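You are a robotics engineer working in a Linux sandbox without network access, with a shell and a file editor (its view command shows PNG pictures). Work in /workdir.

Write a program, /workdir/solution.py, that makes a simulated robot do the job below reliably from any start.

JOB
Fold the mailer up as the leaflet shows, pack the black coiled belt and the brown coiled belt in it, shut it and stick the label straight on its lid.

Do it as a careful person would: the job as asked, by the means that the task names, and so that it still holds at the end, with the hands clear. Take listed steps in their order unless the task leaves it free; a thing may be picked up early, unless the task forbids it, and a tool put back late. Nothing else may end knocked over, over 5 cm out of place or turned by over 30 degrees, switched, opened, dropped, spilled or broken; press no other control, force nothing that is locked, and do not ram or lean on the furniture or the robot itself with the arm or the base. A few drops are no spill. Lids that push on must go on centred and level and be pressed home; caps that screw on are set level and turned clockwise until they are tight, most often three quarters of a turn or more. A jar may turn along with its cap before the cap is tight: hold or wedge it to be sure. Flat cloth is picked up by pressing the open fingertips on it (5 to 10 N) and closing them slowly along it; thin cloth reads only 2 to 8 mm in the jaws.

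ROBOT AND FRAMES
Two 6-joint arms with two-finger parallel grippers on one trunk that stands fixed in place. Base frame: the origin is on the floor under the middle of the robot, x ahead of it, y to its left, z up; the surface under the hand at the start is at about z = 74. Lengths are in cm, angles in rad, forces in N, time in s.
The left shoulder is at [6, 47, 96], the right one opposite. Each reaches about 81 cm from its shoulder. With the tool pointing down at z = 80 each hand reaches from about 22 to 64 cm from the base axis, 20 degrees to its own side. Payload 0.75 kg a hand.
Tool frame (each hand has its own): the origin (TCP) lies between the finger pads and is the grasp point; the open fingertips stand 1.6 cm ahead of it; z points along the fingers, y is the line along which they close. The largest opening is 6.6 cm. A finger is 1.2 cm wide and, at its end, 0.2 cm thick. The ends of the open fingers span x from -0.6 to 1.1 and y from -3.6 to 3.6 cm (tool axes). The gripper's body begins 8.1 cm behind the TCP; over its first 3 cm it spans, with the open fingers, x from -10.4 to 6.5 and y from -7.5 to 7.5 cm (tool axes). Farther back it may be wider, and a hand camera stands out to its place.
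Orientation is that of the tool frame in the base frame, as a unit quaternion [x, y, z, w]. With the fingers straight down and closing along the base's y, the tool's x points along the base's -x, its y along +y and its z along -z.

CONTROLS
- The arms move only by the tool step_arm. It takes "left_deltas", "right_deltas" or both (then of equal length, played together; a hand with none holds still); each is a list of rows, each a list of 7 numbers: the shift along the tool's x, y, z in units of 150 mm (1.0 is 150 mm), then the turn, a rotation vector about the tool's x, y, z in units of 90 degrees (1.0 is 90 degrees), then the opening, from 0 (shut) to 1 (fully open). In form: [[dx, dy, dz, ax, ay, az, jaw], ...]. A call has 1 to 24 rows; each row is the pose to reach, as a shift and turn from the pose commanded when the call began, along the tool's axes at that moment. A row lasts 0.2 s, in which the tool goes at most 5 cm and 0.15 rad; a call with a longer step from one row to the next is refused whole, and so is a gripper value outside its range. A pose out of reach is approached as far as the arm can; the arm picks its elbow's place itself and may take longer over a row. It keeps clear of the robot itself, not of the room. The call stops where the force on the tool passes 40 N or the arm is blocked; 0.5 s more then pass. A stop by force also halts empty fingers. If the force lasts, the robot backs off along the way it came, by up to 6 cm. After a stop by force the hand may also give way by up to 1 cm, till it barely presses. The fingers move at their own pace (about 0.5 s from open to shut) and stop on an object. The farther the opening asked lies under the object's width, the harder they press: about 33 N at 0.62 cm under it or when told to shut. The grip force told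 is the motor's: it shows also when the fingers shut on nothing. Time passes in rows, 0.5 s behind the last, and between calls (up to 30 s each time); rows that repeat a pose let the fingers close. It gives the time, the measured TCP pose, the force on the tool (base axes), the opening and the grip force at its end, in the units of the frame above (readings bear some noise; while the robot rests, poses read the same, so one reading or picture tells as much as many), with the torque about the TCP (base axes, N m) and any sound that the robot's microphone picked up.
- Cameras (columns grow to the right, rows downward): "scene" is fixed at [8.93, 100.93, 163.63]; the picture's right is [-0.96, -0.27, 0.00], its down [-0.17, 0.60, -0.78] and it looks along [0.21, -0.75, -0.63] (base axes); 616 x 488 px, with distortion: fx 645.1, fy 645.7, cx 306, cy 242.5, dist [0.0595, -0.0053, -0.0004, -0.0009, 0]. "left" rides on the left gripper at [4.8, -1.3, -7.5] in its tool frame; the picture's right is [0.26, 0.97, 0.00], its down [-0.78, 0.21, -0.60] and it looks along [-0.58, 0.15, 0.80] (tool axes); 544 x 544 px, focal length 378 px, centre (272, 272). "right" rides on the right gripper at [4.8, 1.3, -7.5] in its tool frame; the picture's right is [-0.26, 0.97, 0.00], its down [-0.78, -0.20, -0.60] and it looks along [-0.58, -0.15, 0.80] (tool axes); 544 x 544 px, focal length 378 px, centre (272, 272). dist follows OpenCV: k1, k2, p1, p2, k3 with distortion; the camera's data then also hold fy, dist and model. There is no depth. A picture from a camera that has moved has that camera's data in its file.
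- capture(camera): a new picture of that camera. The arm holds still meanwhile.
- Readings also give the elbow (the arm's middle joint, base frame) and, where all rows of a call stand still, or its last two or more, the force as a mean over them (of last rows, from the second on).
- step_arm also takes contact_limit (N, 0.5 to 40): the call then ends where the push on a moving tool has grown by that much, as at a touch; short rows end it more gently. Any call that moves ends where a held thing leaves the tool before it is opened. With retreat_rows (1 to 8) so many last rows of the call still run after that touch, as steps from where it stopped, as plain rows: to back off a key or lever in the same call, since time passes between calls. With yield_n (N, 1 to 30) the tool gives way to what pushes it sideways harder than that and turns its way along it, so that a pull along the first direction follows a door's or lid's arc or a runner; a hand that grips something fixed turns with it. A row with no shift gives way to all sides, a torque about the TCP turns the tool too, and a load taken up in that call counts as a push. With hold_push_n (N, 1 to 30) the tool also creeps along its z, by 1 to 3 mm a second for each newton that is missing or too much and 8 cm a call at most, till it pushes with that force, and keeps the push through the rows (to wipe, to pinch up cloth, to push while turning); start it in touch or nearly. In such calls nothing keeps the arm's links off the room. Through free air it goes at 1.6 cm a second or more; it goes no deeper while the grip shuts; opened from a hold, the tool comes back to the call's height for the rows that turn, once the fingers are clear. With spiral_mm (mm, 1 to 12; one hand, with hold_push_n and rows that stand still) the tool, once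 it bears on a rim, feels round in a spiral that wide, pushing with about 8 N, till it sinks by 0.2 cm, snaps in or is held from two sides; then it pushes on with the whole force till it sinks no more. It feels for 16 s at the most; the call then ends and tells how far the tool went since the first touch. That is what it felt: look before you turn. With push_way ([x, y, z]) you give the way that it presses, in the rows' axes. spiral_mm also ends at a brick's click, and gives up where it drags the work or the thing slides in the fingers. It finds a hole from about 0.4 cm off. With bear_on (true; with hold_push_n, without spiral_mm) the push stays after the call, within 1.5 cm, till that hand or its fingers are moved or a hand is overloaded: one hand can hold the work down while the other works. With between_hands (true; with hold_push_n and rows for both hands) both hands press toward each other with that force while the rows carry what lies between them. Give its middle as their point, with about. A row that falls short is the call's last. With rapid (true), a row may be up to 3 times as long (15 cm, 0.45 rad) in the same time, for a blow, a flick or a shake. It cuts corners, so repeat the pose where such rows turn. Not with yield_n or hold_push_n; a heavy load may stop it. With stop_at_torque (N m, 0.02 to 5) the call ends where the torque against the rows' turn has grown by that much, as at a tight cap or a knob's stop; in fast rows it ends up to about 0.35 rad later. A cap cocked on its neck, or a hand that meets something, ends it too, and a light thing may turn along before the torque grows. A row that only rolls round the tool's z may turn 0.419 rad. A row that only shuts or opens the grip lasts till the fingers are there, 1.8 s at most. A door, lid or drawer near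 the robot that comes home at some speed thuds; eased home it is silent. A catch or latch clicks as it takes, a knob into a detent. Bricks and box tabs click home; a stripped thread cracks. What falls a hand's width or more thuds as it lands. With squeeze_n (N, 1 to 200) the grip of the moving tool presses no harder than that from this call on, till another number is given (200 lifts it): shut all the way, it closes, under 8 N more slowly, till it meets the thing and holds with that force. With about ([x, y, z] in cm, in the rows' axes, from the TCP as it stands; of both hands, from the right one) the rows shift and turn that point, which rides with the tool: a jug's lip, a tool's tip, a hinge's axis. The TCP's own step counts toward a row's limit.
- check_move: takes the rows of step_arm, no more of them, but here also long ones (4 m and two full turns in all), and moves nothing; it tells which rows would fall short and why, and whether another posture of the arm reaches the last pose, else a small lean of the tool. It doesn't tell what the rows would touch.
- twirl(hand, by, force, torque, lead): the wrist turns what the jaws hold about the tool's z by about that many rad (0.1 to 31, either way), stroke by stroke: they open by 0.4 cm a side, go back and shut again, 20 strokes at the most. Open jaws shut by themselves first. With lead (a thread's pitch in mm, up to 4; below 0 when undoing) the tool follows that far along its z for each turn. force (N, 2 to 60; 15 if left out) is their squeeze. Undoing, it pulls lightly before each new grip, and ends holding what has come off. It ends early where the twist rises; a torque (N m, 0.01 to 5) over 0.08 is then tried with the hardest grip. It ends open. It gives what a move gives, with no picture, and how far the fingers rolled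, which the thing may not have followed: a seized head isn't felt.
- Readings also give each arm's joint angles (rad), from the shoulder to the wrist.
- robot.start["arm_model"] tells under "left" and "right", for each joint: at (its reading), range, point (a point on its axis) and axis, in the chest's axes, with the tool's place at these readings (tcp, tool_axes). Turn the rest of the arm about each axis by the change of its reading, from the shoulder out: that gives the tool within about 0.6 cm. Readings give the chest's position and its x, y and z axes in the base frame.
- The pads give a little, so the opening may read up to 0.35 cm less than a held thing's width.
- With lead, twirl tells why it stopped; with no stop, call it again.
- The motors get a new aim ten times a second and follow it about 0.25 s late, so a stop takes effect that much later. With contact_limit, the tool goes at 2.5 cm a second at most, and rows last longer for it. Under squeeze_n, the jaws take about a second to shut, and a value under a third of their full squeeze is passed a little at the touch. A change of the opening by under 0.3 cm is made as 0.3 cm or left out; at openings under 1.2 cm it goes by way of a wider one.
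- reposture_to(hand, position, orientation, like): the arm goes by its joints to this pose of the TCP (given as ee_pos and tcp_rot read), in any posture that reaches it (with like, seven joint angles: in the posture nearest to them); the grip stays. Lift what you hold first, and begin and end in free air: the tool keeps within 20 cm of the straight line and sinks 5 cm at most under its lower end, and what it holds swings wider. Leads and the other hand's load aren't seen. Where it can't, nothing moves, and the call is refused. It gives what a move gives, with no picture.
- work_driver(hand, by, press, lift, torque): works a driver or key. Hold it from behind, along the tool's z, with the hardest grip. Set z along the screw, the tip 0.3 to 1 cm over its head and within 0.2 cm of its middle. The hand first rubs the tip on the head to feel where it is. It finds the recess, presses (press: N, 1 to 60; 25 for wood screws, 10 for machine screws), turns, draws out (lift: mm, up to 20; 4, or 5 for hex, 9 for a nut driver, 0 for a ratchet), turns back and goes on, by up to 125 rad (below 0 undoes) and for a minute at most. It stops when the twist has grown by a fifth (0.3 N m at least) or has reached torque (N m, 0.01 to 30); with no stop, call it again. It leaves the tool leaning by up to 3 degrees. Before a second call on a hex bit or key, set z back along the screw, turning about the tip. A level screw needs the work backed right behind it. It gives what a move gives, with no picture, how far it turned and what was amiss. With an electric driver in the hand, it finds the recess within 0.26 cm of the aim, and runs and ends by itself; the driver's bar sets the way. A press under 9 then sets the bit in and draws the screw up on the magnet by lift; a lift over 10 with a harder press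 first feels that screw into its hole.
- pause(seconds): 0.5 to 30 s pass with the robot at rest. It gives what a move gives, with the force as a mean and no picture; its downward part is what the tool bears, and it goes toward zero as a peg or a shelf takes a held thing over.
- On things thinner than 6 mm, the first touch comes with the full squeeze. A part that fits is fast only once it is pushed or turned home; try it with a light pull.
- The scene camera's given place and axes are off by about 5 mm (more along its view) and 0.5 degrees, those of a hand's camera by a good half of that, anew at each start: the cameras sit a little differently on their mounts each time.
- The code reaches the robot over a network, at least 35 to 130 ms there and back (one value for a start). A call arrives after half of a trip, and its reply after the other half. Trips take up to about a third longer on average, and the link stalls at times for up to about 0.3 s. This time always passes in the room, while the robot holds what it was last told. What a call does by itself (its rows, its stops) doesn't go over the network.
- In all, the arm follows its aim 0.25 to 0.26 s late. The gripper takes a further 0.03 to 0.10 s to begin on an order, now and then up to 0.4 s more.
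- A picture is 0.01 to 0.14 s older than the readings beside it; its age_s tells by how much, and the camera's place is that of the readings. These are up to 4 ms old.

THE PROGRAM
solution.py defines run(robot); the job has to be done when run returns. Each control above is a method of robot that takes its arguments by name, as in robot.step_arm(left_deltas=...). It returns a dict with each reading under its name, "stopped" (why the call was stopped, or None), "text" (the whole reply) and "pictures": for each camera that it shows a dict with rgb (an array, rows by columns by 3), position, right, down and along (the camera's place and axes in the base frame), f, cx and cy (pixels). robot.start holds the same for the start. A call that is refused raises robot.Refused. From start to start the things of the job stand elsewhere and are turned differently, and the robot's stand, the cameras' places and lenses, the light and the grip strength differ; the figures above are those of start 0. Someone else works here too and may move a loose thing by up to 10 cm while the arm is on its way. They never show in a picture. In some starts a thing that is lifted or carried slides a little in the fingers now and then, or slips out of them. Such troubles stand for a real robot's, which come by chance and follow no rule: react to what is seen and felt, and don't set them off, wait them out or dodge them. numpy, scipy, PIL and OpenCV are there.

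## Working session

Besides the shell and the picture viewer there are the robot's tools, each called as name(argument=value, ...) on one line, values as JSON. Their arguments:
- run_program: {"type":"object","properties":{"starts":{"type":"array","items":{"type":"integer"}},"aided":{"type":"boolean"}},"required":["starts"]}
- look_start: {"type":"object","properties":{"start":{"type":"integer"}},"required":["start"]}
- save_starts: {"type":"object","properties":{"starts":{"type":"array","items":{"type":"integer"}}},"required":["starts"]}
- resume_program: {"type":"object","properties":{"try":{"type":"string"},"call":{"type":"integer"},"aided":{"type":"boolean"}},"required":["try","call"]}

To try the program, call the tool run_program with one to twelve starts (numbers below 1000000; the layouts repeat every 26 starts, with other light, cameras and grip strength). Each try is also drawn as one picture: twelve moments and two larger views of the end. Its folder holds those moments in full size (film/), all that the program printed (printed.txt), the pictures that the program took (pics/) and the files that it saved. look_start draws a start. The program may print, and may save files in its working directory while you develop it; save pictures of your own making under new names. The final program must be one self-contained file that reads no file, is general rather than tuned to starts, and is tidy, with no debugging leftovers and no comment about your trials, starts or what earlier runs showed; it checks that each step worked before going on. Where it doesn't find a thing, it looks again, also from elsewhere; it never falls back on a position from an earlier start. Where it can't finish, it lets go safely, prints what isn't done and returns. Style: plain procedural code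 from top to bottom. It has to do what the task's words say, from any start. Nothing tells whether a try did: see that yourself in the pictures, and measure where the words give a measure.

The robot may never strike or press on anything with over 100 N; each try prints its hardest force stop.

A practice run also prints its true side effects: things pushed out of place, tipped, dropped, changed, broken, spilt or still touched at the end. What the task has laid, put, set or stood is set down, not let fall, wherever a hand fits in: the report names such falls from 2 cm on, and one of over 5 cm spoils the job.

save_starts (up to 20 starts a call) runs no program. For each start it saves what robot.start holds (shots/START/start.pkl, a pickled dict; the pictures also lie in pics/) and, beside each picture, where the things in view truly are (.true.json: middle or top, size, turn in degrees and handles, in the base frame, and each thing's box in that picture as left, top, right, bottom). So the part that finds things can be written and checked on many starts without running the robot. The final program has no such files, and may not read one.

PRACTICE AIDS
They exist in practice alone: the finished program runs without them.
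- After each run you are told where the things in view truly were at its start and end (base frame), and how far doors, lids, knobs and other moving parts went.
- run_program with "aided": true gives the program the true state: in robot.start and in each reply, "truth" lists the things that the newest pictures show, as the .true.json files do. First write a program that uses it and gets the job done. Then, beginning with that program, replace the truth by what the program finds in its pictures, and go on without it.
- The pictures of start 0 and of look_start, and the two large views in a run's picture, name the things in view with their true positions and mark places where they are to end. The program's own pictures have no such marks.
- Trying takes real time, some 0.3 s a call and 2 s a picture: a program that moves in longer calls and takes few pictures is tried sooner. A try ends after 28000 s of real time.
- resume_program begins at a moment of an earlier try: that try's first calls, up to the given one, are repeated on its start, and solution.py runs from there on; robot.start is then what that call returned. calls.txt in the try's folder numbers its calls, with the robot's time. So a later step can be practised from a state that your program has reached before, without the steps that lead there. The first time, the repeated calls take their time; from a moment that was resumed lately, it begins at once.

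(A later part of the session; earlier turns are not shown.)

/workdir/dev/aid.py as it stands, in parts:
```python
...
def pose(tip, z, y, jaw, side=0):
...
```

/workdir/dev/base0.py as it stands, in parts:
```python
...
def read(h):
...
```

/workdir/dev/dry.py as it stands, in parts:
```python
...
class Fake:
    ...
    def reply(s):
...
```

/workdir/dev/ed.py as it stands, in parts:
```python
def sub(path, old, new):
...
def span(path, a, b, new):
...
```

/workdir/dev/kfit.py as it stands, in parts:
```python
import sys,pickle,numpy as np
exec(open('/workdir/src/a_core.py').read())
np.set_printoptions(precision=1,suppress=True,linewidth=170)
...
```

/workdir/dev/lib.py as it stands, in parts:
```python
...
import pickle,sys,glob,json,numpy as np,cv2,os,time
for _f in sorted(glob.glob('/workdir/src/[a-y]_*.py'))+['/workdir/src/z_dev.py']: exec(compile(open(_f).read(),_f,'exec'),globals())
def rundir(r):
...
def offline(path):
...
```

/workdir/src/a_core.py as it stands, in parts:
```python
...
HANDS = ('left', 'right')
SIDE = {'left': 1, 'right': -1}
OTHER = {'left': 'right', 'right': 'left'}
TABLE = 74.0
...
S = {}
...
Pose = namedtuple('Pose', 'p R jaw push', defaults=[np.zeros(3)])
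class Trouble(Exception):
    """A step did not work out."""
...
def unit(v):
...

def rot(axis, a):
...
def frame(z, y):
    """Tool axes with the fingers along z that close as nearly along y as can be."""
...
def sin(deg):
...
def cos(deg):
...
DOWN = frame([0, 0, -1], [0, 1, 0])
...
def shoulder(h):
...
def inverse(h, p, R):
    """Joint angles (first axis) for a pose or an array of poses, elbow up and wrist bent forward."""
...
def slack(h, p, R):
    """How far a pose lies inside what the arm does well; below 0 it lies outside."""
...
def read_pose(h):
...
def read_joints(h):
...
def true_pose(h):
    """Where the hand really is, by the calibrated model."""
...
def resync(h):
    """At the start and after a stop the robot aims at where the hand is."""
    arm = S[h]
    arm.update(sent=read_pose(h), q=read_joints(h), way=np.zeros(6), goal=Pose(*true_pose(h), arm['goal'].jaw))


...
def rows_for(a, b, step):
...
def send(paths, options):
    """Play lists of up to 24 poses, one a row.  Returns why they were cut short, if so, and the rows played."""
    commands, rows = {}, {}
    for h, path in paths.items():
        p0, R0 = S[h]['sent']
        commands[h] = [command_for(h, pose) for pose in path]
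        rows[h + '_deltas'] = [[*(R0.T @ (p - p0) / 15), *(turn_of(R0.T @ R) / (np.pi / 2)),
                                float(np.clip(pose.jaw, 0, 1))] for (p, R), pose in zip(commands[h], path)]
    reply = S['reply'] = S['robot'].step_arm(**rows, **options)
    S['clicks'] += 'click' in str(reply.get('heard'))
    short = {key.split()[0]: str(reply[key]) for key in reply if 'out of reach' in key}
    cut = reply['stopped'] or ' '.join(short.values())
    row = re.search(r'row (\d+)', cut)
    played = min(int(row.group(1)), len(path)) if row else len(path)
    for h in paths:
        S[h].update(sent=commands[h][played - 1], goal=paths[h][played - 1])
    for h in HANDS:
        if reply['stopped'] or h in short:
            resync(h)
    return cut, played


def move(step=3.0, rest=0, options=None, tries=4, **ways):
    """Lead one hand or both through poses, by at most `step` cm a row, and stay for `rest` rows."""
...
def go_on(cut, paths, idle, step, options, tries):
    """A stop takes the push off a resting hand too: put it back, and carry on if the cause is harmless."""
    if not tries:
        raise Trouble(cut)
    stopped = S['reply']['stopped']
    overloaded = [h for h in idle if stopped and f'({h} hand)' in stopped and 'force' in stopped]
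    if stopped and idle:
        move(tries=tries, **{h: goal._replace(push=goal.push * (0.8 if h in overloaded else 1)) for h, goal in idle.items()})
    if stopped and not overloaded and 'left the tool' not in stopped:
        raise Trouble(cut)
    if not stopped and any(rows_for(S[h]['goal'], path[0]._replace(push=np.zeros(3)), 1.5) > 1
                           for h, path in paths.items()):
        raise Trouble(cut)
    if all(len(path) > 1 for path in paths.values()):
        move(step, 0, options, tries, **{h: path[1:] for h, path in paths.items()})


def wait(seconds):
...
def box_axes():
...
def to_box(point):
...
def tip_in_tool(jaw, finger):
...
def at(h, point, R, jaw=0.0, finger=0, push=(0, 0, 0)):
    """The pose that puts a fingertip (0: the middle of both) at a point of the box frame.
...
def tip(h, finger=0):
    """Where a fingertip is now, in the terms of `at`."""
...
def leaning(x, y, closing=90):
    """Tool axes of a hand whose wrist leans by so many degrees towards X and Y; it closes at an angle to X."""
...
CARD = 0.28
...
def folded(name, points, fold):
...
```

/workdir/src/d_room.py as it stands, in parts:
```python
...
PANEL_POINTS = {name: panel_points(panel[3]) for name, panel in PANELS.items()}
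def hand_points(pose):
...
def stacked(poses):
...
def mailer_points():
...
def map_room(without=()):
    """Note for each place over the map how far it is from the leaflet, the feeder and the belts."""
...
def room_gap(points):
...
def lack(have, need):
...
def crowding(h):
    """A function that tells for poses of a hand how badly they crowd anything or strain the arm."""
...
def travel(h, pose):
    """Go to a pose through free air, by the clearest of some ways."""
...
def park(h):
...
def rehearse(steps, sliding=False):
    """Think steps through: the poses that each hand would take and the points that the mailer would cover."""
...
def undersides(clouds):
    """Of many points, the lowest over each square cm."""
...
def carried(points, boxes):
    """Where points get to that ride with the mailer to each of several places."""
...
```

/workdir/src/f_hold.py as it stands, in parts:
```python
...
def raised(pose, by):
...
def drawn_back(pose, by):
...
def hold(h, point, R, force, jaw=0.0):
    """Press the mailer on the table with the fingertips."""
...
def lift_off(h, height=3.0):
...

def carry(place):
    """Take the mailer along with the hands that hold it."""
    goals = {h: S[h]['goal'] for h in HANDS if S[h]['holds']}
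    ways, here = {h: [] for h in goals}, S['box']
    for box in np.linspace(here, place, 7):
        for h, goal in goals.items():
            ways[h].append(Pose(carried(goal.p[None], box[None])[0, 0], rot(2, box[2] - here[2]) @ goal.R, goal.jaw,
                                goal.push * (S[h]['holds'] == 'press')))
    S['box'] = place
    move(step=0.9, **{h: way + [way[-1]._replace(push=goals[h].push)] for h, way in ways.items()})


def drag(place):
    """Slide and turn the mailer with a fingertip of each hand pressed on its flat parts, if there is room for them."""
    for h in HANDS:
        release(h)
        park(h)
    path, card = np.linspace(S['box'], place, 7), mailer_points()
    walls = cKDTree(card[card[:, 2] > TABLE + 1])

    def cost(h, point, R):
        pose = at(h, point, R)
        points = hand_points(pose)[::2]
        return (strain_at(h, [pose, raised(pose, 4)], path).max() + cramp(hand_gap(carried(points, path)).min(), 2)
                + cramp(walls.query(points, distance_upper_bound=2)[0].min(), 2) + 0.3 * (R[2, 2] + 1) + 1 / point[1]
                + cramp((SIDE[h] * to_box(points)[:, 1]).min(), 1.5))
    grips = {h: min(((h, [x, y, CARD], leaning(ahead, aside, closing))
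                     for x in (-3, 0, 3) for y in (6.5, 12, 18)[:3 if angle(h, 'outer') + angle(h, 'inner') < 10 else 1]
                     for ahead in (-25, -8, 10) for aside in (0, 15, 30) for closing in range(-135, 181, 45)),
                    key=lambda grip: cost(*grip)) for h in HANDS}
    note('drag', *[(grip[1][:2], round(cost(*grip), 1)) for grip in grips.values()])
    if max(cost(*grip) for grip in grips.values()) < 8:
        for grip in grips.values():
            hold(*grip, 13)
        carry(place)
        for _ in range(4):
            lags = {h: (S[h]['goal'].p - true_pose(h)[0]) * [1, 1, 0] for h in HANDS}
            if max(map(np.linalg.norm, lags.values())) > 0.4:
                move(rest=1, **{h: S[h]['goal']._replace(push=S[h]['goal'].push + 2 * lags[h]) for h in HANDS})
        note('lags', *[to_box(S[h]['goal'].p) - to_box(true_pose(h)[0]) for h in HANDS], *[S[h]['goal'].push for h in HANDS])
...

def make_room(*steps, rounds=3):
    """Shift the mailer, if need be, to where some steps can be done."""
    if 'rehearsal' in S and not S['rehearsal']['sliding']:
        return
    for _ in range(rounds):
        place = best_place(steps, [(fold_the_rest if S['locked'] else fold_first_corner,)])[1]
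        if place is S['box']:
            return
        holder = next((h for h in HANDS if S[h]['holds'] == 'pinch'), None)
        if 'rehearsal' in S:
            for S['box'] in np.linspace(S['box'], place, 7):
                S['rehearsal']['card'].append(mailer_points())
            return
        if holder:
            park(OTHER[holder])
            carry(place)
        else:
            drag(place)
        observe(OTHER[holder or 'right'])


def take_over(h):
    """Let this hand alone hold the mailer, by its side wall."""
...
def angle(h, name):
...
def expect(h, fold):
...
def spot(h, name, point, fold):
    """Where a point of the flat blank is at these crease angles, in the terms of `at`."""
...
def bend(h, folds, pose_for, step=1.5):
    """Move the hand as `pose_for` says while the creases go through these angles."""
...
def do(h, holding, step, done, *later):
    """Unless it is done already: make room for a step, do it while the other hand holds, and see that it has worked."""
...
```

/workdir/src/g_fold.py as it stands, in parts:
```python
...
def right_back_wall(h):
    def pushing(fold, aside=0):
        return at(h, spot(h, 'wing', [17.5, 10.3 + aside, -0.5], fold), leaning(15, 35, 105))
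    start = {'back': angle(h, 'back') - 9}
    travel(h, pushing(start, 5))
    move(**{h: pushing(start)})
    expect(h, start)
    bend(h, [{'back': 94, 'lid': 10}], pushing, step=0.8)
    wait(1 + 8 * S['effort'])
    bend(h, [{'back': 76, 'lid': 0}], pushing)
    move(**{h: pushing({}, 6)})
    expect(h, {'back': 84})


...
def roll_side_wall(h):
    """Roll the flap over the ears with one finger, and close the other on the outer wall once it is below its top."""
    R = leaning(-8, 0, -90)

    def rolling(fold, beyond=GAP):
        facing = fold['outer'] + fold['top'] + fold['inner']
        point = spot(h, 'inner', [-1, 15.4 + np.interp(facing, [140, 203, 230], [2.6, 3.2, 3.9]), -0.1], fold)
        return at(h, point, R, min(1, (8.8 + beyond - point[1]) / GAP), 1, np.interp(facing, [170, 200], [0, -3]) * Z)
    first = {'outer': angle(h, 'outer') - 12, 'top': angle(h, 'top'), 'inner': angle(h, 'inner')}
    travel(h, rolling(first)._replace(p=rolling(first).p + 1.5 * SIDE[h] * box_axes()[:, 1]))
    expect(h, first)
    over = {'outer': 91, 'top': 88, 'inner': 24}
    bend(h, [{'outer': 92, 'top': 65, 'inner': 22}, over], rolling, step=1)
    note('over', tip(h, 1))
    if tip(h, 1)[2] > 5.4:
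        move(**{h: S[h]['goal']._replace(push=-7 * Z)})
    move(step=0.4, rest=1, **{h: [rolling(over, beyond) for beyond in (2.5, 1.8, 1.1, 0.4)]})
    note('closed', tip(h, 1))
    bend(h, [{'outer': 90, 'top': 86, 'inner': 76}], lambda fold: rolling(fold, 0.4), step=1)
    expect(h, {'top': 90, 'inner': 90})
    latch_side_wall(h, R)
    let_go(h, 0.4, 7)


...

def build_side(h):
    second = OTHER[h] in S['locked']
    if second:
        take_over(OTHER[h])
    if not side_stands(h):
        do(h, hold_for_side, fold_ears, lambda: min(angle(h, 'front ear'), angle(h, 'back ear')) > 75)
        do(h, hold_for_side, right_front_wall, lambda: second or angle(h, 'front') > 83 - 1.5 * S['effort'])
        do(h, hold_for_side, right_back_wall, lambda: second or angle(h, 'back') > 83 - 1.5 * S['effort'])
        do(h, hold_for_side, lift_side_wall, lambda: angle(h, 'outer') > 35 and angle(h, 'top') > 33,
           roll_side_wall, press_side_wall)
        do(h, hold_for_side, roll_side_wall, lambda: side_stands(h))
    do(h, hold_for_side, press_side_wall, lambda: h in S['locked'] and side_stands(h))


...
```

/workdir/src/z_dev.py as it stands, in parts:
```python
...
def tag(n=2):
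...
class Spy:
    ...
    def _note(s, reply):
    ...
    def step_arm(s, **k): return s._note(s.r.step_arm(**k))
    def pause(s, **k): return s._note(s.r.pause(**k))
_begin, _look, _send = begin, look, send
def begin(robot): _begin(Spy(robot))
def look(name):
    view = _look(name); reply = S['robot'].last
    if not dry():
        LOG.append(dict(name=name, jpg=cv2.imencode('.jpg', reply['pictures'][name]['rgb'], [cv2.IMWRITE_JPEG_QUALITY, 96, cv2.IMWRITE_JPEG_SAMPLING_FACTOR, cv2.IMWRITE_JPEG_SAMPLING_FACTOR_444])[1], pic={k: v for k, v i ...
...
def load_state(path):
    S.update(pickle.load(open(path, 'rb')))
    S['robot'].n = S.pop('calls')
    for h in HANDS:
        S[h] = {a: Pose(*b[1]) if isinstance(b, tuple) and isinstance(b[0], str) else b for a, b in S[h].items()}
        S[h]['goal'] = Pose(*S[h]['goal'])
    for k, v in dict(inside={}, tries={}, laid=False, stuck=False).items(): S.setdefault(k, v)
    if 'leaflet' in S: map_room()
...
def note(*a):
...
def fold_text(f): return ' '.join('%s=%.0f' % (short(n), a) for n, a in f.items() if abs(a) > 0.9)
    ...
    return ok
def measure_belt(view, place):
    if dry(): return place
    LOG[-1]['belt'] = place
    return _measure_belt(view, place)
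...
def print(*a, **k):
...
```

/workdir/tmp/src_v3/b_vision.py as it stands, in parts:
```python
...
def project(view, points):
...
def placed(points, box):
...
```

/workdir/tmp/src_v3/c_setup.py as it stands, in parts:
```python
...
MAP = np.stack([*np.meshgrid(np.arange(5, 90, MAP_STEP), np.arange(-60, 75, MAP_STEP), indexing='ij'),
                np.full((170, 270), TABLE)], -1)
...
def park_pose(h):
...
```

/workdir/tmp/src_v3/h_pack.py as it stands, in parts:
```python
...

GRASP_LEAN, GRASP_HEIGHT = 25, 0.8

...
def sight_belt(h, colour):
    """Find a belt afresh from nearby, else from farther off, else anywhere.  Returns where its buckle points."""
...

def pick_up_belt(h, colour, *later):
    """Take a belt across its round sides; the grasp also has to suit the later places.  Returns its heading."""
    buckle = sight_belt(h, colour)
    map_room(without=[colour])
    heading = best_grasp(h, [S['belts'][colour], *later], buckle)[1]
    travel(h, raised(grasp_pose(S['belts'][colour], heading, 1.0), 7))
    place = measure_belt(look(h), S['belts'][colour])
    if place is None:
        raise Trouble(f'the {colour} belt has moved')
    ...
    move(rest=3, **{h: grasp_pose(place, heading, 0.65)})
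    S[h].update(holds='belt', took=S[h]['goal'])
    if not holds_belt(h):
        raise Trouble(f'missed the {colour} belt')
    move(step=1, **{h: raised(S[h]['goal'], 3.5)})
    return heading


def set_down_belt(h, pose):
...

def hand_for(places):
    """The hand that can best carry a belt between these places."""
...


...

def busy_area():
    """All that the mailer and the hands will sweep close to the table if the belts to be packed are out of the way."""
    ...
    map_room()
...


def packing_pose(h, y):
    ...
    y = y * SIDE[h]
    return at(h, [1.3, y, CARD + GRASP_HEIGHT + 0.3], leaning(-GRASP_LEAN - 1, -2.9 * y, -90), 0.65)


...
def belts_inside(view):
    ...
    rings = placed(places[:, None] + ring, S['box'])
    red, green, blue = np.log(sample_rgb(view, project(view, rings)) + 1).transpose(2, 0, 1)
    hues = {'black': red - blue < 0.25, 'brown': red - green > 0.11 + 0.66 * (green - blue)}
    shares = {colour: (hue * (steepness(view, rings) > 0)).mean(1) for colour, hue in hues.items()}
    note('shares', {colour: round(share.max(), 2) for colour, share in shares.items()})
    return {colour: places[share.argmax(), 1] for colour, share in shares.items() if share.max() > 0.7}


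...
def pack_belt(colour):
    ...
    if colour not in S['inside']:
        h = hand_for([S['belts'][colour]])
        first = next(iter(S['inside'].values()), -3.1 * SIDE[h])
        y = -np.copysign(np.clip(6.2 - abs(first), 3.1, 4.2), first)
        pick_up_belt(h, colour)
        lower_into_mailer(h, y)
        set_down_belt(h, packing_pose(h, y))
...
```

```bash
cd /workdir; export OMP_NUM_THREADS=1 OPENBLAS_NUM_THREADS=1; rm -rf tmp/src_v4; cp -r src tmp/src_v4; cat dev/ed.py; python3 - <<'E'
exec(open('dev/ed.py').read())
A='src/a_core.py'
sub(A,"""    arm.update(sent=read_pose(h), q=read_joints(h), way=np.zeros(6), goal=Pose(*true_pose(h), arm['goal'].jaw))
""","""    arm.update(sent=read_pose(h), q=read_joints(h), way=np.zeros(6), goal=Pose(*true_pose(h), arm['goal'].jaw),
               adrift=False)


def anchor(h):
    \"\"\"After a row that fell short the robot's aim is not known exactly: give it anew, as a whole pose.\"\"\"
    p, R = S[h]['sent']
    try:
        S['reply'] = S['robot'].reposture_to(hand=h, position=p.tolist(), like=S['reply'][h + '_joint angles'],
                                             orientation=Rotation.from_matrix(R).as_quat().tolist())
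    except S['robot'].Refused:
        return
    S[h]['adrift'] = False
    for hand in HANDS if S['reply']['stopped'] else ():
        resync(hand)
""")
sub(A,"""    for h in paths:
        S[h].update(sent=commands[h][played - 1], goal=paths[h][played - 1])
    for h in HANDS:
        if reply['stopped'] or h in short:
            resync(h)
    return cut, played
""","""    for h in paths:
        S[h].update(sent=commands[h][played - 1], goal=paths[h][played - 1], adrift=S[h]['adrift'] or h in short)
    for h in HANDS:
        if reply['stopped']:
            resync(h)
        elif S[h]['adrift'] and not cut and not S[h]['holds'] and not np.any(S[h]['goal'].push):
            anchor(h)
    return cut, played
""")
sub(A,"""    if not stopped and any(rows_for(S[h]['goal'], path[0]._replace(push=np.zeros(3)), 1.5) > 1
                           for h, path in paths.items()):
        raise Trouble(cut)
""","""    if any(float(by) > 1.5 for by in re.findall(r'short by ([\\d.]+) cm', cut)):
        raise Trouble(cut)
""")
F='src/f_hold.py'
span(F,"def carry(place):","def drag(place):",'''def sliding_push(h, a, b):
    """The push of a fingertip that slides the mailer from a to b; an arm that draws in needs more of it."""
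    way = (b - a) / max(1, np.linalg.norm(b - a))
    return (0.3 * way - Z) * (17 - 4 * way @ unit((a - shoulder(h)) * [1, 1, 0]))


def carry(place):
    """Take the mailer along with the hands that hold it."""
    boxes, ways = np.linspace(S['box'], place, 7), {}
    for h in HANDS:
        if S[h]['holds']:
            goal = S[h]['goal']
            points = carried(goal.p[None], boxes)[:, 0]
            push = sliding_push(h, points[0], points[-1]) * (S[h]['holds'] == 'press')
            ways[h] = [Pose(p, rot(2, box[2] - boxes[0, 2]) @ goal.R, goal.jaw, push) for p, box in zip(points, boxes)]
            if S[h]['holds'] == 'pinch':
                ways[h].append(ways[h][-1]._replace(push=goal.push))
    S['box'] = place
    move(step=0.9, **ways)


''')
span(F,"    if max(cost(*grip) for grip in grips.values()) < 8:","def make_room(",'''    if max(cost(*grip) for grip in grips.values()) > 8:
        return False
    for grip in grips.values():
        hold(*grip, 15)
    carry(place)
    for _ in range(3):
        lags = {h: (S[h]['goal'].p - true_pose(h)[0]) * [1, 1, 0] for h in HANDS}
        if max(map(np.linalg.norm, lags.values())) > 0.45:
            move(rest=1, **{h: S[h]['goal']._replace(push=S[h]['goal'].push + 2 * lags[h].clip(-1, 1)) for h in HANDS})
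    note('lags', *[to_box(S[h]['goal'].p) - to_box(true_pose(h)[0]) for h in HANDS], *[S[h]['goal'].push for h in HANDS])
    for h in HANDS:
        lift_off(h, 4)
    park('right')
    return True


''')
sub(F,"""        else:
            drag(place)
""","""        elif not drag(place):
            return
""")
G='src/g_fold.py'
sub(G,"wait(1 + 8 * S['effort'])","wait(10 + 6 * S['effort'])")
span(G,"    first = {'outer': angle(h, 'outer') - 12,","    note('closed', tip(h, 1))",'''
    def shoving(y):
        return at(h, [-1, y, 3.6], leaning(-8, 42, -90), 0.97, -1)
    first = {'outer': angle(h, 'outer') - 12, 'top': angle(h, 'top'), 'inner': angle(h, 'inner')}
    over = {'outer': 91, 'top': 88, 'inner': 24}
    if first['top'] + first['inner'] > 92:
        travel(h, drawn_back(shoving(13), 5))
        move(step=0.6, rest=1, **{h: [shoving(13), shoving(9.1), rolling(over, 0.4)]})
        expect(h, over)
    else:
        travel(h, rolling(first)._replace(p=rolling(first).p + 1.5 * SIDE[h] * box_axes()[:, 1]))
        expect(h, first)
        bend(h, [{'outer': 92, 'top': 65, 'inner': 22}, over], rolling, step=1)
        if tip(h, 1)[2] > 5.4:
            move(**{h: S[h]['goal']._replace(push=-7 * Z)})
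        move(step=0.4, rest=1, **{h: [rolling(over, beyond) for beyond in (2.5, 1.8, 1.1, 0.4)]})
''')
sub(G,'''    """Roll the flap over the ears with one finger, and close the other on the outer wall once it is below its top."""''',
'''    """Roll the flap over the ears with one finger, and close the other on the outer wall once it is below its top.

    A flap that is curled already gives that finger no hold, so the outer one shoves it upright first.
    """''')
sub(G,"""        do(h, hold_for_side, right_front_wall, lambda: second or angle(h, 'front') > 83 - 1.5 * S['effort'])
        do(h, hold_for_side, right_back_wall, lambda: second or angle(h, 'back') > 83 - 1.5 * S['effort'])
        do(h, hold_for_side, lift_side_wall, lambda: angle(h, 'outer') > 35 and angle(h, 'top') > 33,
           roll_side_wall, press_side_wall)
""","""        right_long_walls(h, 81.5)
        do(h, hold_for_side, lift_side_wall, lambda: angle(h, 'outer') > 35 and angle(h, 'top') > 33,
           roll_side_wall, press_side_wall)
        right_long_walls(h, 81.5)
""")
sub(G,"""def build_side(h):
    second = OTHER[h] in S['locked']
    if second:
        take_over(OTHER[h])
""",'''def right_long_walls(h):
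    """A side only locks over ears whose walls stand nearly upright."""
    for name, step in (('front', right_front_wall), ('back', right_back_wall)):
        do(h, hold_for_side, step, lambda: S['locked'] or angle(h, name) > 82.5 - S['effort'])


def build_side(h):
    if OTHER[h] in S['locked']:
        take_over(OTHER[h])
''')
s=open(G).read().replace("right_long_walls(h, 81.5)","right_long_walls(h)"); open(G,'w').write(s)
H='src/h_pack.py'
span(H,"GRASP_LEAN, GRASP_HEIGHT","def measure_belt",'''GRASP_HEIGHT, PACKING_LEAN, FETCHING_LEANS = 0.8, 25, (25, -30, -48)


def grasp_pose(place, grasp, jaw):
    """The fingers on either side of a belt on the table; a grasp is a heading and a lean of the wrist away from it."""
    heading, lean = grasp
    ahead = np.array([cos(heading), sin(heading), 0])
    R = frame(ahead * sin(lean) - Z * cos(lean), np.cross(ahead, Z))
    return Pose(np.array([*place, TABLE + GRASP_HEIGHT]) + 0.6 * sin(lean) * ahead - R @ tip_in_tool(jaw, 0), R, jaw)


def best_grasp(h, places, leans, buckle=None):
    """The cost of the best grasp that suits all these places and keeps off the buckle, and that grasp."""
    measure, choices = crowding(h), []
    for lean in leans:
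        for heading in range(-180, 180, 10):
            poses = [raised(grasp_pose(place, (heading, lean), 1.0), z) for place in places for z in (2, 6, 12)]
            off_buckle = 0 if buckle is None else 15 * sin(heading - buckle) ** 4 + sin(heading - buckle) ** 2
            ease = lack(slack(h, *stacked(poses)).min(), 0.4)
            choices.append((measure(poses).sum() + off_buckle + 10 * ease + (lean != PACKING_LEAN), (heading, lean)))
    return min(choices)


''')
span(H,"def pick_up_belt(h, colour, *later):","    S[h].update(holds='belt'",'''def pick_up_belt(h, colour, leans, *later):
    """Take a belt across its round sides; the grasp, which is returned, also has to suit the later places."""
    buckle = sight_belt(h, colour)
    map_room(without=[colour])
    grasp = best_grasp(h, [S['belts'][colour], *later], leans, buckle)[1]
    if slack(h, *grasp_pose(S['belts'][colour], grasp, 1.0)[:2]) < -0.1:
        raise Trouble(f'the {colour} belt lies out of reach')
    travel(h, raised(drawn_back(grasp_pose(S['belts'][colour], grasp, 1.0), 5), 3))
    place = measure_belt(look(h), S['belts'][colour])
    if place is None:
        raise Trouble(f'the {colour} belt has moved')
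    move(step=1, **{h: [raised(grasp_pose(place, grasp, 1.0), z) for z in (3, 0)]})
    move(rest=3, **{h: grasp_pose(place, grasp, 0.65)})
''')
sub(H,"    return heading\n","    return grasp\n")
span(H,"def hand_for(places):","def busy_area():",'''def hand_for(places, leans):
    """The hand that can best carry a belt between these places."""
    return min(HANDS, key=lambda h: best_grasp(h, places, leans)[0] + (h == 'right'))


def handy(colour):
    """Whether a belt can be taken where it lies with the grasp that packing needs."""
    map_room(without=[colour])
    cost = min(best_grasp(h, [S['belts'][colour]], [PACKING_LEAN])[0] for h in HANDS)
    map_room()
    note('handy', cost)
    return cost < 12


def parking_place(colour, busy):
    """The nearest place for a belt that is well reached and well clear of the busy area and of everything else."""
    here, stay = S['belts'][colour], handy(colour)
    map_room(without=[colour])
    h, places = hand_for([here], FETCHING_LEANS), np.vstack([[*here, TABLE], MAP[::4, ::4].reshape(-1, 3)])
    depth = places[:, :2] @ S['edge'][0] - S['edge'][1]
    costs = (lack(busy.query(places[:, :2])[0], 6.5) + lack(room_gap(places), 7.5) + lack(depth, 8)
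             + lack(48, abs(places[:, 1])) + 0.02 * np.linalg.norm(places[:, :2] - here, axis=1) + lack(places[:, 0], 28))
    costs += np.r_[0 if stay else np.inf, 4 + 100 * lack(slack(h, places[1:] + 3 * Z, DOWN), 0.3)]
    best = min(np.argsort(costs)[:12], key=lambda k: costs[k] + best_grasp(h, [here, places[k, :2]], FETCHING_LEANS)[0])
    map_room()
    return places[best, :2]


def move_belt(colour, place):
    map_room(without=[colour])
    h = hand_for([S['belts'][colour], place], FETCHING_LEANS)
    end = grasp_pose(place, pick_up_belt(h, colour, FETCHING_LEANS, place), 0.65)
    travel(h, raised(end, 3.5))
    set_down_belt(h, end)
    S['belts'][colour] = place
    lift_off(h, 6)
    map_room()
    park(h)


''')
sub(H,"leaning(-GRASP_LEAN - 1,","leaning(-PACKING_LEAN - 1,")
sub(H,"project(view, rings)) + 1).transpose","project(view, rings)) + 15).transpose")
sub(H,"{'black': red - blue < 0.25, 'brown': red - green > 0.11 + 0.66 * (green - blue)}","{'black': red - blue < 0.18, 'brown': red - green > 0.08 + 0.66 * (green - blue)}")
sub(H,"if share.max() > 0.7}","if share.max() > 0.6}")
sub(H,"""        h = hand_for([S['belts'][colour]])
""","""        if not handy(colour):
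            move_belt(colour, parking_place(colour, cKDTree(undersides([mailer_points()])[:, :2])))
        map_room(without=[colour])
        h = hand_for([S['belts'][colour]], [PACKING_LEAN])
""")
sub(H,"        pick_up_belt(h, colour)\n","        pick_up_belt(h, colour, [PACKING_LEAN])\n")
sub('src/z_dev.py',"    def pause(s, **k): return s._note(s.r.pause(**k))\n","    def pause(s, **k): return s._note(s.r.pause(**k))\n    def reposture_to(s, **k):\n        print('  ** anchor', tag())\n        try: return s._note(s.r.reposture_to(**k))\n        except s.Refused as e: print('  ** refused', e); raise\n")
sub('src/z_dev.py',"        S[h]['goal'] = Pose(*S[h]['goal'])\n","        S[h]['goal'] = Pose(*S[h]['goal']); S[h].setdefault('adrift', False)\n")
E
cat > tmp/hd.py <<'E'
exec(open('/workdir/dev/lib.py').read())
offline('runs/084_start135/s424.pkl'); note=lambda *a:0
for h in HANDS: S[h]['goal']=park_pose(h)
for x in (60,66,68,70,72,74,77.4,79,81):
    S['belts']['brown']=np.array([x,34.]); map_room(without=['brown']); t=time.time()
    a=best_grasp('left',[S['belts']['brown']],[25]); b=best_grasp('left',[S['belts']['brown']],FETCHING_LEANS)
    print(x,round(np.hypot(x-6,13)),a,round(slack('left',*grasp_pose([x,34],a[1],1)[:2]),2),b,round(slack('left',*grasp_pose([x,34],b[1],1)[:2]),2),round(time.time()-t,1))
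S['belts']['brown']=np.array([77.4,34.]);t=time.time();print(parking_place('brown',cKDTree(undersides([mailer_points()])[:, :2])),time.time()-t)
E
python3 tmp/hd.py
```

```text
def sub(path, old, new):
    path='/workdir/'+path; s=open(path).read(); assert s.count(old)==1, (path, old[:60], s.count(old)); open(path,'w').write(s.replace(old,new))
def span(path, a, b, new):
    path='/workdir/'+path; s=open(path).read(); i=s.index(a); j=s.index(b,i) if b else len(s); open(path,'w').write(s[:i]+new+s[j:])
60 56 (np.float64(0.0), (-50, 25)) 0.38 (np.float64(0.0), (-50, 25)) 0.38 0.1
66 61 (np.float64(0.14058179596869408), (10, 25)) 0.24 (np.float64(0.14058179596869408), (10, 25)) 0.24 0.1
68 63 (np.float64(0.3207483993025996), (-30, 25)) 0.18 (np.float64(0.3207483993025996), (-30, 25)) 0.18 0.2
70 65 (np.float64(0.8744267134178296), (-30, 25)) 0.1 (np.float64(0.8744267134178296), (-30, 25)) 0.1 0.1
72 67 (np.float64(4.454643886202488), (0, 25)) 0.02 (np.float64(1.4561292436856623), (150, -48)) 0.14 0.1
74 69 (np.float64(96.50752928748904), (-20, 25)) -0.14 (np.float64(2.110452684053598), (150, -48)) 0.08 0.1
77.4 73 (np.float64(711.7717689324273), (-10, 25)) -0.38 (np.float64(5.120497220953563), (170, -48)) -0.02 0.1
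79 74 (np.float64(1256.1537599758412), (-10, 25)) -0.54 (np.float64(24.12324989496652), (170, -48)) -0.11 0.1
81 76 (np.float64(2155.9565809495666), (-10, 25)) -0.74 (np.float64(259.8885263457317), (170, -48)) -0.32 0.1
[59. 46.] 4.093231916427612
```

```bash
cd /workdir; export OMP_NUM_THREADS=1 OPENBLAS_NUM_THREADS=1; sed -i 's/    return cost < 12/    return cost < 6/' src/h_pack.py; cat > tmp/cl.py <<'E'
exec(open('/workdir/dev/lib.py').read())
def clear(step,h,names):
    need=rehearse([(step,h)]); out={}
    for n in names:
        P=placed(folded(n,PANEL_POINTS[n],S['fold']),S['box']); t=cKDTree(P)
        out[n]=round(min(t.query(hand_points(p))[0].min() for p in need[h]),1)
    print(step.__name__,out,'slack',round(slack(h,*stacked(need[h])).min(),2))
for st in (399,437):
    offline('runs/084_start155/s%d.pkl'%st); print(fold_text(S['fold']),S['box'])
    for step in (right_front_wall,right_back_wall): clear(step,'left',['left outer','left top','left inner'])
    clear(roll_side_wall,'left',['front','back','lid','left wing'])
E
python3 tmp/cl.py; timeout 500 python3 dev/dry.py 3 | tail -22 | cut -c1-170
```

```text
front=83 back=78 tuck=2 lfe=82 lbe=88 lw=1 lo=51 lt=49 li=10 rfe=-8 rbe=5 [46.3  -4.19 -0.19]
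right_front_wall {'left outer': np.float64(0.1), 'left top': np.float64(0.1), 'left inner': np.float64(0.1)} slack 0.39
right_back_wall {'left outer': np.float64(7.6), 'left top': np.float64(7.0), 'left inner': np.float64(1.7)} slack -0.81
roll_side_wall {'front': np.float64(1.7), 'back': np.float64(5.8), 'lid': np.float64(3.6), 'left wing': np.float64(3.5)} slack 0.16
front=83 back=81 tuck=1 lfe=86 lbe=86 lw=1 lo=52 lt=56 li=53 rfe=-8 rbe=5 [46.31 -4.17 -0.21]
right_front_wall {'left outer': np.float64(0.1), 'left top': np.float64(0.1), 'left inner': np.float64(0.2)} slack 0.38
right_back_wall {'left outer': np.float64(7.6), 'left top': np.float64(6.9), 'left inner': np.float64(5.8)} slack -0.79
roll_side_wall {'front': np.float64(1.7), 'back': np.float64(5.6), 'lid': np.float64(2.9), 'left wing': np.float64(2.8)} slack -0.17
== layout 3
  !! HANDS r build_side/roll_side_wall 0.7
```

```bash
cd /workdir; export OMP_NUM_THREADS=1 OPENBLAS_NUM_THREADS=1; cat > tmp/cl2.py <<'E'
exec(open('/workdir/dev/lib.py').read())
offline('runs/084_start155/s399.pkl')
places=[np.array([x,y,np.radians(a)]) for x,y,a in ((46.3,-4.2,-11),(48,0,11),(49,0,5),(41,2,-3),(42,6,10),(36,0,0),(40,-8,0))]
flap=lambda: cKDTree(placed(np.vstack([folded(n,PANEL_POINTS[n],S['fold']) for n in ('left outer','left top','left inner')]),S['box']))
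def test(name,f):
    out=[]
    for S['box'] in places:
        poses=f(); out.append(slack('left',*stacked(poses)).min())
    oth=cKDTree(hand_points(at('right',[-0.8,7,CARD],leaning(-10,42,103))))
    print(name,np.round(out,2),'flap %.1f'%min(flap().query(hand_points(p))[0].min() for p in poses),'other %.1f'%min(oth.query(hand_points(p))[0].min() for p in poses),'xmin %.1f'%min(to_box(hand_points(p)[hand_points(p)[:,2]<89])[:,0].min() for p in poses))
for L in ((15,35,105),(0,48,105),(0,48,35),(0,48,70),(-5,45,35),(0,40,35),(0,55,35)):
    test(('back',L),lambda:[at('left',spot('left','wing',[17.3,10.8+s,-0.5],{'back':b}),leaning(*L)) for s,b in ((5,65),(0,65),(0,96))])
for L in ((-12,50,35),(-24,22,35),(-24,22,0),(-24,22,-60),(-24,22,-90),(-24,10,-90),(-20,10,0),(-20,10,90)):
    test(('front',L),lambda:[q for b in (62,99) for p in [at('left',spot('left','front',[-8.6,3,-0.5],{'front':b}),leaning(*L))] for q in (p,drawn_back(p,5))])
for L in ((-8,42,-90),(-8,35,-90),(-18,42,-90),(-18,42,-80),(-8,42,-70)):
    test(('shove',L),lambda:[q for y in (13,9.1) for p in [at('left',[-1,y,3.6],leaning(*L),0.97,-1)] for q in (p,drawn_back(p,5))])
S['box']=places[0]; p=at('left',[-1,13,3.6],leaning(-8,42,-90),0.97,-1); print(inverse('left',p.p,p.R))
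E
python3 tmp/cl2.py
```

```text
('back', (15, 35, 105)) [-0.86  0.2  -0.18  0.22  0.48  0.43  0.01] flap 1.7 other 18.7 xmin 3.5
('back', (0, 48, 105)) [-0.29  0.39  0.25  0.4   0.59  0.55  0.33] flap 1.8 other 18.7 xmin -0.4
('back', (0, 48, 35)) [-0.29  0.4   0.26  0.41  0.59  0.56  0.33] flap 1.6 other 18.7 xmin -0.8
('back', (0, 48, 70)) [-0.3   0.4   0.25  0.4   0.59  0.55  0.33] flap 1.7 other 18.9 xmin 0.1
('back', (-5, 45, 35)) [-0.19  0.43  0.3   0.45  0.49  0.51  0.37] flap 1.6 other 18.7 xmin -0.6
('back', (0, 40, 35)) [-0.36  0.39  0.24  0.42  0.56  0.57  0.32] flap 1.7 other 18.7 xmin 2.4
('back', (0, 55, 35)) [-0.24  0.39  0.25  0.39  0.57  0.53  0.33] flap 1.6 other 18.8 xmin -0.6
('front', (-12, 50, 35)) [0.34 0.21 0.3  0.41 0.12 0.21 0.21] flap 0.1 other 10.8 xmin -17.4
('front', (-24, 22, 35)) [0.18 0.29 0.22 0.05 0.15 0.15 0.31] flap 1.0 other 8.2 xmin -20.5
('front', (-24, 22, 0)) [0.17 0.29 0.22 0.05 0.15 0.15 0.32] flap 1.4 other 8.1 xmin -20.8
('front', (-24, 22, -60)) [0.16 0.29 0.21 0.05 0.15 0.15 0.31] flap 0.7 other 8.2 xmin -24.5
('front', (-24, 22, -90)) [0.16 0.28 0.21 0.04 0.15 0.14 0.3 ] flap 1.6 other 8.2 xmin -25.1
('front', (-24, 10, -90)) [0.38 0.36 0.38 0.34 0.43 0.43 0.31] flap 2.5 other 6.2 xmin -25.1
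('front', (-20, 10, 0)) [0.35 0.35 0.36 0.37 0.43 0.44 0.3 ] flap 1.5 other 5.3 xmin -19.9
('front', (-20, 10, 90)) [0.35 0.35 0.36 0.36 0.42 0.43 0.31] flap 1.9 other 5.5 xmin -18.3
('shove', (-8, 42, -90)) [ 0.08  0.07  0.08  0.33  0.25  0.26 -0.01] flap 0.2 other 12.1 xmin -14.0
('shove', (-8, 35, -90)) [-0.15 -0.18 -0.14  0.   -0.05 -0.08 -0.14] flap 0.2 other 11.8 xmin -14.0
('shove', (-18, 42, -90)) [0.34 0.06 0.17 0.25 0.14 0.15 0.07] flap 0.1 other 12.0 xmin -16.5
('shove', (-18, 42, -80)) [0.08 0.07 0.12 0.25 0.14 0.15 0.03] flap 0.1 other 12.1 xmin -16.0
('shove', (-8, 42, -70)) [-0.06 -0.17 -0.12 -0.17 -0.05 -0.11 -0.08] flap 0.2 other 12.8 xmin -12.3
[-0.56  0.75  1.47 -0.99  0.77 -2.77]
```

```bash
cd /workdir; ls; wc -l src/*.py; cat build.sh; cat dev/full.py; cat src/z_dev.py
```

```text
build.sh
dev
pics
runs
shots
solution.py
src
start0
tmp
   363 src/a_core.py
   226 src/b_vision.py
   238 src/c_setup.py
   209 src/d_room.py
   246 src/e_track.py
   264 src/f_hold.py
   302 src/g_fold.py
   199 src/h_pack.py
   182 src/i_shut.py
   127 src/y_main.py
   129 src/z_dev.py
  2485 total
#!/bin/bash
cd /workdir; cat src/[a-y]_*.py src/z_dev.py $1 > solution.py; python3 -c "import ast;ast.parse(open('/workdir/solution.py').read())"
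_run = run
def run(robot):
    try: _run(robot)
    except Trouble as e: print('TROUBLE', e)
    finally: dump()


# ================================================================ development hooks
import pickle, sys, copy
np.set_printoptions(precision=2, suppress=True, linewidth=160)
LOG, MOVES, WARNED = [], [], {}
NAMES = {'front': 'front wall', 'back': 'back wall', 'lid': 'lid', 'tuck': 'tuck flap'}
for _h in HANDS:
    NAMES.update({_h + ' ' + a: _h + ' ' + b for a, b in (('front ear', 'front ear'), ('back ear', 'back ear'), ('wing', 'lid wing'), ('outer', 'outer wall'), ('top', 'wall top'), ('inner', 'inner wall'))})
def dry(): return 'DRY' in globals()
_PLAIN = {'do', 'fold_first_corner', 'fold_the_rest', 'lock_side', 'note', 'peek', 'watch', 'track', 'make_room', 'place_cost', 'best_place', 'rehearse', 'move', 'send', 'go_on', 'look', 'tag', 'warn', 'run', '<module>', 'ensure', '<lambda>', '<listcomp>', '<dictcomp>', 'capture', 'step_arm', 'pause', 'check_path', 'bend', 'check_fold', 'observe', '_note', 'main'}
def tag(n=2):
    f = sys._getframe(1); names = []
    while f:
        if f.f_globals is globals() and f.f_code.co_name not in _PLAIN and not f.f_code.co_name.startswith('_'): names.append(f.f_code.co_name)
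        f = f.f_back
    return '/'.join(names[:n][::-1])
def warn(kind, who, level=0, *rest):
    key = (kind, who[:1], tag(3).replace('fold_mailer/', ''))
    if key not in WARNED or level < WARNED[key][0]: WARNED[key] = (level, *rest)
class Spy:
    def __init__(s, robot): s.r = robot; s.start = robot.start; s.Refused = robot.Refused; s.n = 0; s.last = None
    def _note(s, reply):
        s.n += 1; s.last = reply
        if reply.get('truth'): S['truth'] = reply['truth']
        for k in reply if 'time_s' in reply and not dry() else ():
            if k not in s.start and not any(w in k for w in ('mean force', 'joints allow', 'truth', 'stops so far')):
                print('  **', tag(), 't=%.0f' % reply['time_s'], k[:32], ':', str(reply[k])[:70])
        return reply
    def capture(s, **k): return s._note(s.r.capture(**k))
    def step_arm(s, **k): return s._note(s.r.step_arm(**k))
    def pause(s, **k): return s._note(s.r.pause(**k))
    def reposture_to(s, **k):
        print('  ** anchor', tag())
        try: return s._note(s.r.reposture_to(**k))
        except s.Refused as e: print('  ** refused', e); raise
_begin, _look, _send = begin, look, send
def begin(robot): _begin(Spy(robot))
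def look(name):
    view = _look(name); reply = S['robot'].last
    if not dry():
        LOG.append(dict(name=name, jpg=cv2.imencode('.jpg', reply['pictures'][name]['rgb'], [cv2.IMWRITE_JPEG_QUALITY, 96, cv2.IMWRITE_JPEG_SAMPLING_FACTOR, cv2.IMWRITE_JPEG_SAMPLING_FACTOR_444])[1], pic={k: v for k, v in reply['pictures'][name].items() if k != 'rgb'},
                    view={k: v for k, v in view.items() if k not in ('rgb', 'grey', 'warm', 'other hand')}, fold=dict(S['fold']), white=S['white'][name], call=S['robot'].n,
                    truth=reply.get('truth'), box=np.array(S.get('box', [0, 0, 0])), tag=tag(3), t=S['reply']['time_s'], hands={h: (*true_pose(h), gap(h) / GAP) for h in HANDS}))
    return view
def send(paths, options):
    if dry() and 'check_path' in globals():
        for h, path in paths.items(): check_path(h, path)
    out = _send(paths, options); reply = S['reply']
    MOVES.append({h: dict(sent=S[h]['sent'], read=read_pose(h), F=reply[h+'_contact_force'], gap=gap(h), goal=tuple(S[h]['goal']), true=true_pose(h), stopped=out[0], tag=tag(3), t=reply['time_s'], moved=h in paths, box=np.array(S.get('box', [0, 0, 0])), call=S['robot'].n) for h in HANDS})
    return out
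def T():
    return {t['name']: t for t in S.get('truth') or S['robot'].start.get('truth') or []}
def now(name):
    return T().get('mailer ' + NAMES[name], {}).get('now', np.nan)
def true_box():
    m = T()['mailer']; return np.array([*m['centre'][:2], np.radians(m['yaw'] + 90)])
def short(n): return ''.join(w[0] for w in n.split()) if ' ' in n else n
def force(h):
    return mirror(h) @ box_axes().T @ np.array(S['reply'][h + '_contact_force'])
def save_state(name):
    d = {k: ({a: ('Pose', tuple(b)) if isinstance(b, Pose) else b for a, b in v.items()} if k in HANDS else v) for k, v in S.items() if k not in ('robot', 'reply', 'room')}
    d['calls'] = S['robot'].n
    pickle.dump(d, open(name + '.pkl', 'wb'))
def load_state(path):
    S.update(pickle.load(open(path, 'rb')))
    S['robot'].n = S.pop('calls')
    for h in HANDS:
        S[h] = {a: Pose(*b[1]) if isinstance(b, tuple) and isinstance(b[0], str) else b for a, b in S[h].items()}
        S[h]['goal'] = Pose(*S[h]['goal']); S[h].setdefault('adrift', False)
    for k, v in dict(inside={}, tries={}, laid=False, stuck=False).items(): S.setdefault(k, v)
    if 'leaflet' in S: map_room()
def resume(robot, path):
    spy = Spy(robot); spy.start = {**spy.start, **robot.pause(seconds=0.5)}; _begin(spy); load_state(path)
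def dump():
    if not dry(): pickle.dump(LOG, open('log.pkl', 'wb')); pickle.dump(MOVES, open('moves.pkl', 'wb'))
def real(): return 'rehearsal' not in S
def note(*a):
    if real() and (not dry() or a[0] == 'drag'): print('  >>' if dry() else '   ', tag(), *[round(float(x), 2) if isinstance(x, (float, np.floating)) else x for x in a])
def truth_of(entries):
    seen = {}
    for e in entries:
        for t in e['truth'] or []:
            if t['name'] != 'coiled belt': seen[t['name']] = t
    fold = {n: seen['mailer ' + k]['now'] for n, k in NAMES.items() if 'mailer ' + k in seen}
    m = seen.get('mailer')
    return fold, m and np.array([*m['centre'][:2], np.radians(m['yaw'] + 90)]), m and m['tilt'], seen
def fold_text(f): return ' '.join('%s=%.0f' % (short(n), a) for n, a in f.items() if abs(a) > 0.9)
def peek(what, h):
    if real() and not dry() and AIDED():
        look(h); f, b, tilt, _ = truth_of(LOG[-1:]); g = S[h]['goal']
        print('    peek', what, fold_text({n: a for n, a in f.items() if n.split()[-1] in PEEK and n.split()[0] != OTHER[h]}), 'F', force(h), 'gap', gap(h), 'off', mirror(h) @ (to_box(true_pose(h)[0]) - to_box(g.p)))
PEEK = ['lid', 'tuck', 'front', 'back', 'outer', 'top', 'inner', 'ear']
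def AIDED(): return bool(S.get('truth') or S['robot'].start.get('truth'))
_track, _measure_belt, _calibrate, _best_place = track, measure_belt, calibrate, best_place
def calibrate():
    views = _calibrate()
    if AIDED(): S['gauge'] = S['box'] - truth_of(LOG)[1]
    return views
def track(views):
    if dry(): return True
    before, old = dict(S['fold']), S['box']
    for e in LOG[-len(views):]: e['group'] = S['robot'].n; e['locked'] = set(S['locked'])
    ok = _track(views)
    text = '' if S['agreement'] > 0.25 else ' AGREE %.2f' % S['agreement']
    if AIDED():
        f, b, tilt, _ = truth_of(LOG[-len(views):])
        if b is not None:
            b = b + S['gauge']; b[2] = old[2] + wrap(b[2] - old[2]); d = (S['box'] - b) * [1, 1, 57.3]
            if max(abs(d) / [0.4, 0.4, 1.5]) > 1: text += ' BOXERR %s' % np.round(d, 1)
        text += ''.join(' ERR:%s=%.0f/%.0f' % (short(n), S['fold'][n], a) for n, a in f.items() if abs(S['fold'][n] - a) > 9)
        if tilt: text += ' tilt %s' % tilt
    d = (S['box'] - old) * [1, 1, 57.3]
    print('%s t=%.0f #%d %s|' % (tag(), S['reply']['time_s'], S['robot'].n, 'moved %s ' % np.round(d, 1) if max(abs(d) / [0.5, 0.5, 1.8]) > 1 else ''), ' '.join('%s=%.0f' % (short(n), a) for n, a in S['fold'].items() if abs(a - before[n]) > 4), text)
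    if 'peeled' in S and AIDED() and 'label' in truth_of(LOG[-2:])[3]:
        t = truth_of(LOG[-2:])[3]['label']; print('    label', to_box(np.array(t['centre']) + [*S['gauge'][:2], 0]), round(t['yaw'] + 90 - np.degrees(S['box'][2])), t['tilt'], t['foot_top_z'])
    save_state('s%d' % S['robot'].n)
    return ok
def measure_belt(view, place):
    if dry(): return place
    LOG[-1]['belt'] = place
    return _measure_belt(view, place)
def best_place(steps, later=()):
    c, new = _best_place(steps, later)
    if real() and later and (new is not S['box'] or c > 0.5): print('  >>', steps[-1][0].__name__, *[s[1:] for s in steps[-1:]], np.round(new * [1, 1, 57.3], 1) if new is not S['box'] else 'stay', round(c, 2))
    return c, new
_out = open('out.txt', 'w') if __name__ != '__main__' else None
def print(*a, **k):
    import builtins; builtins.print(*a, **k, file=_out, flush=True)
```

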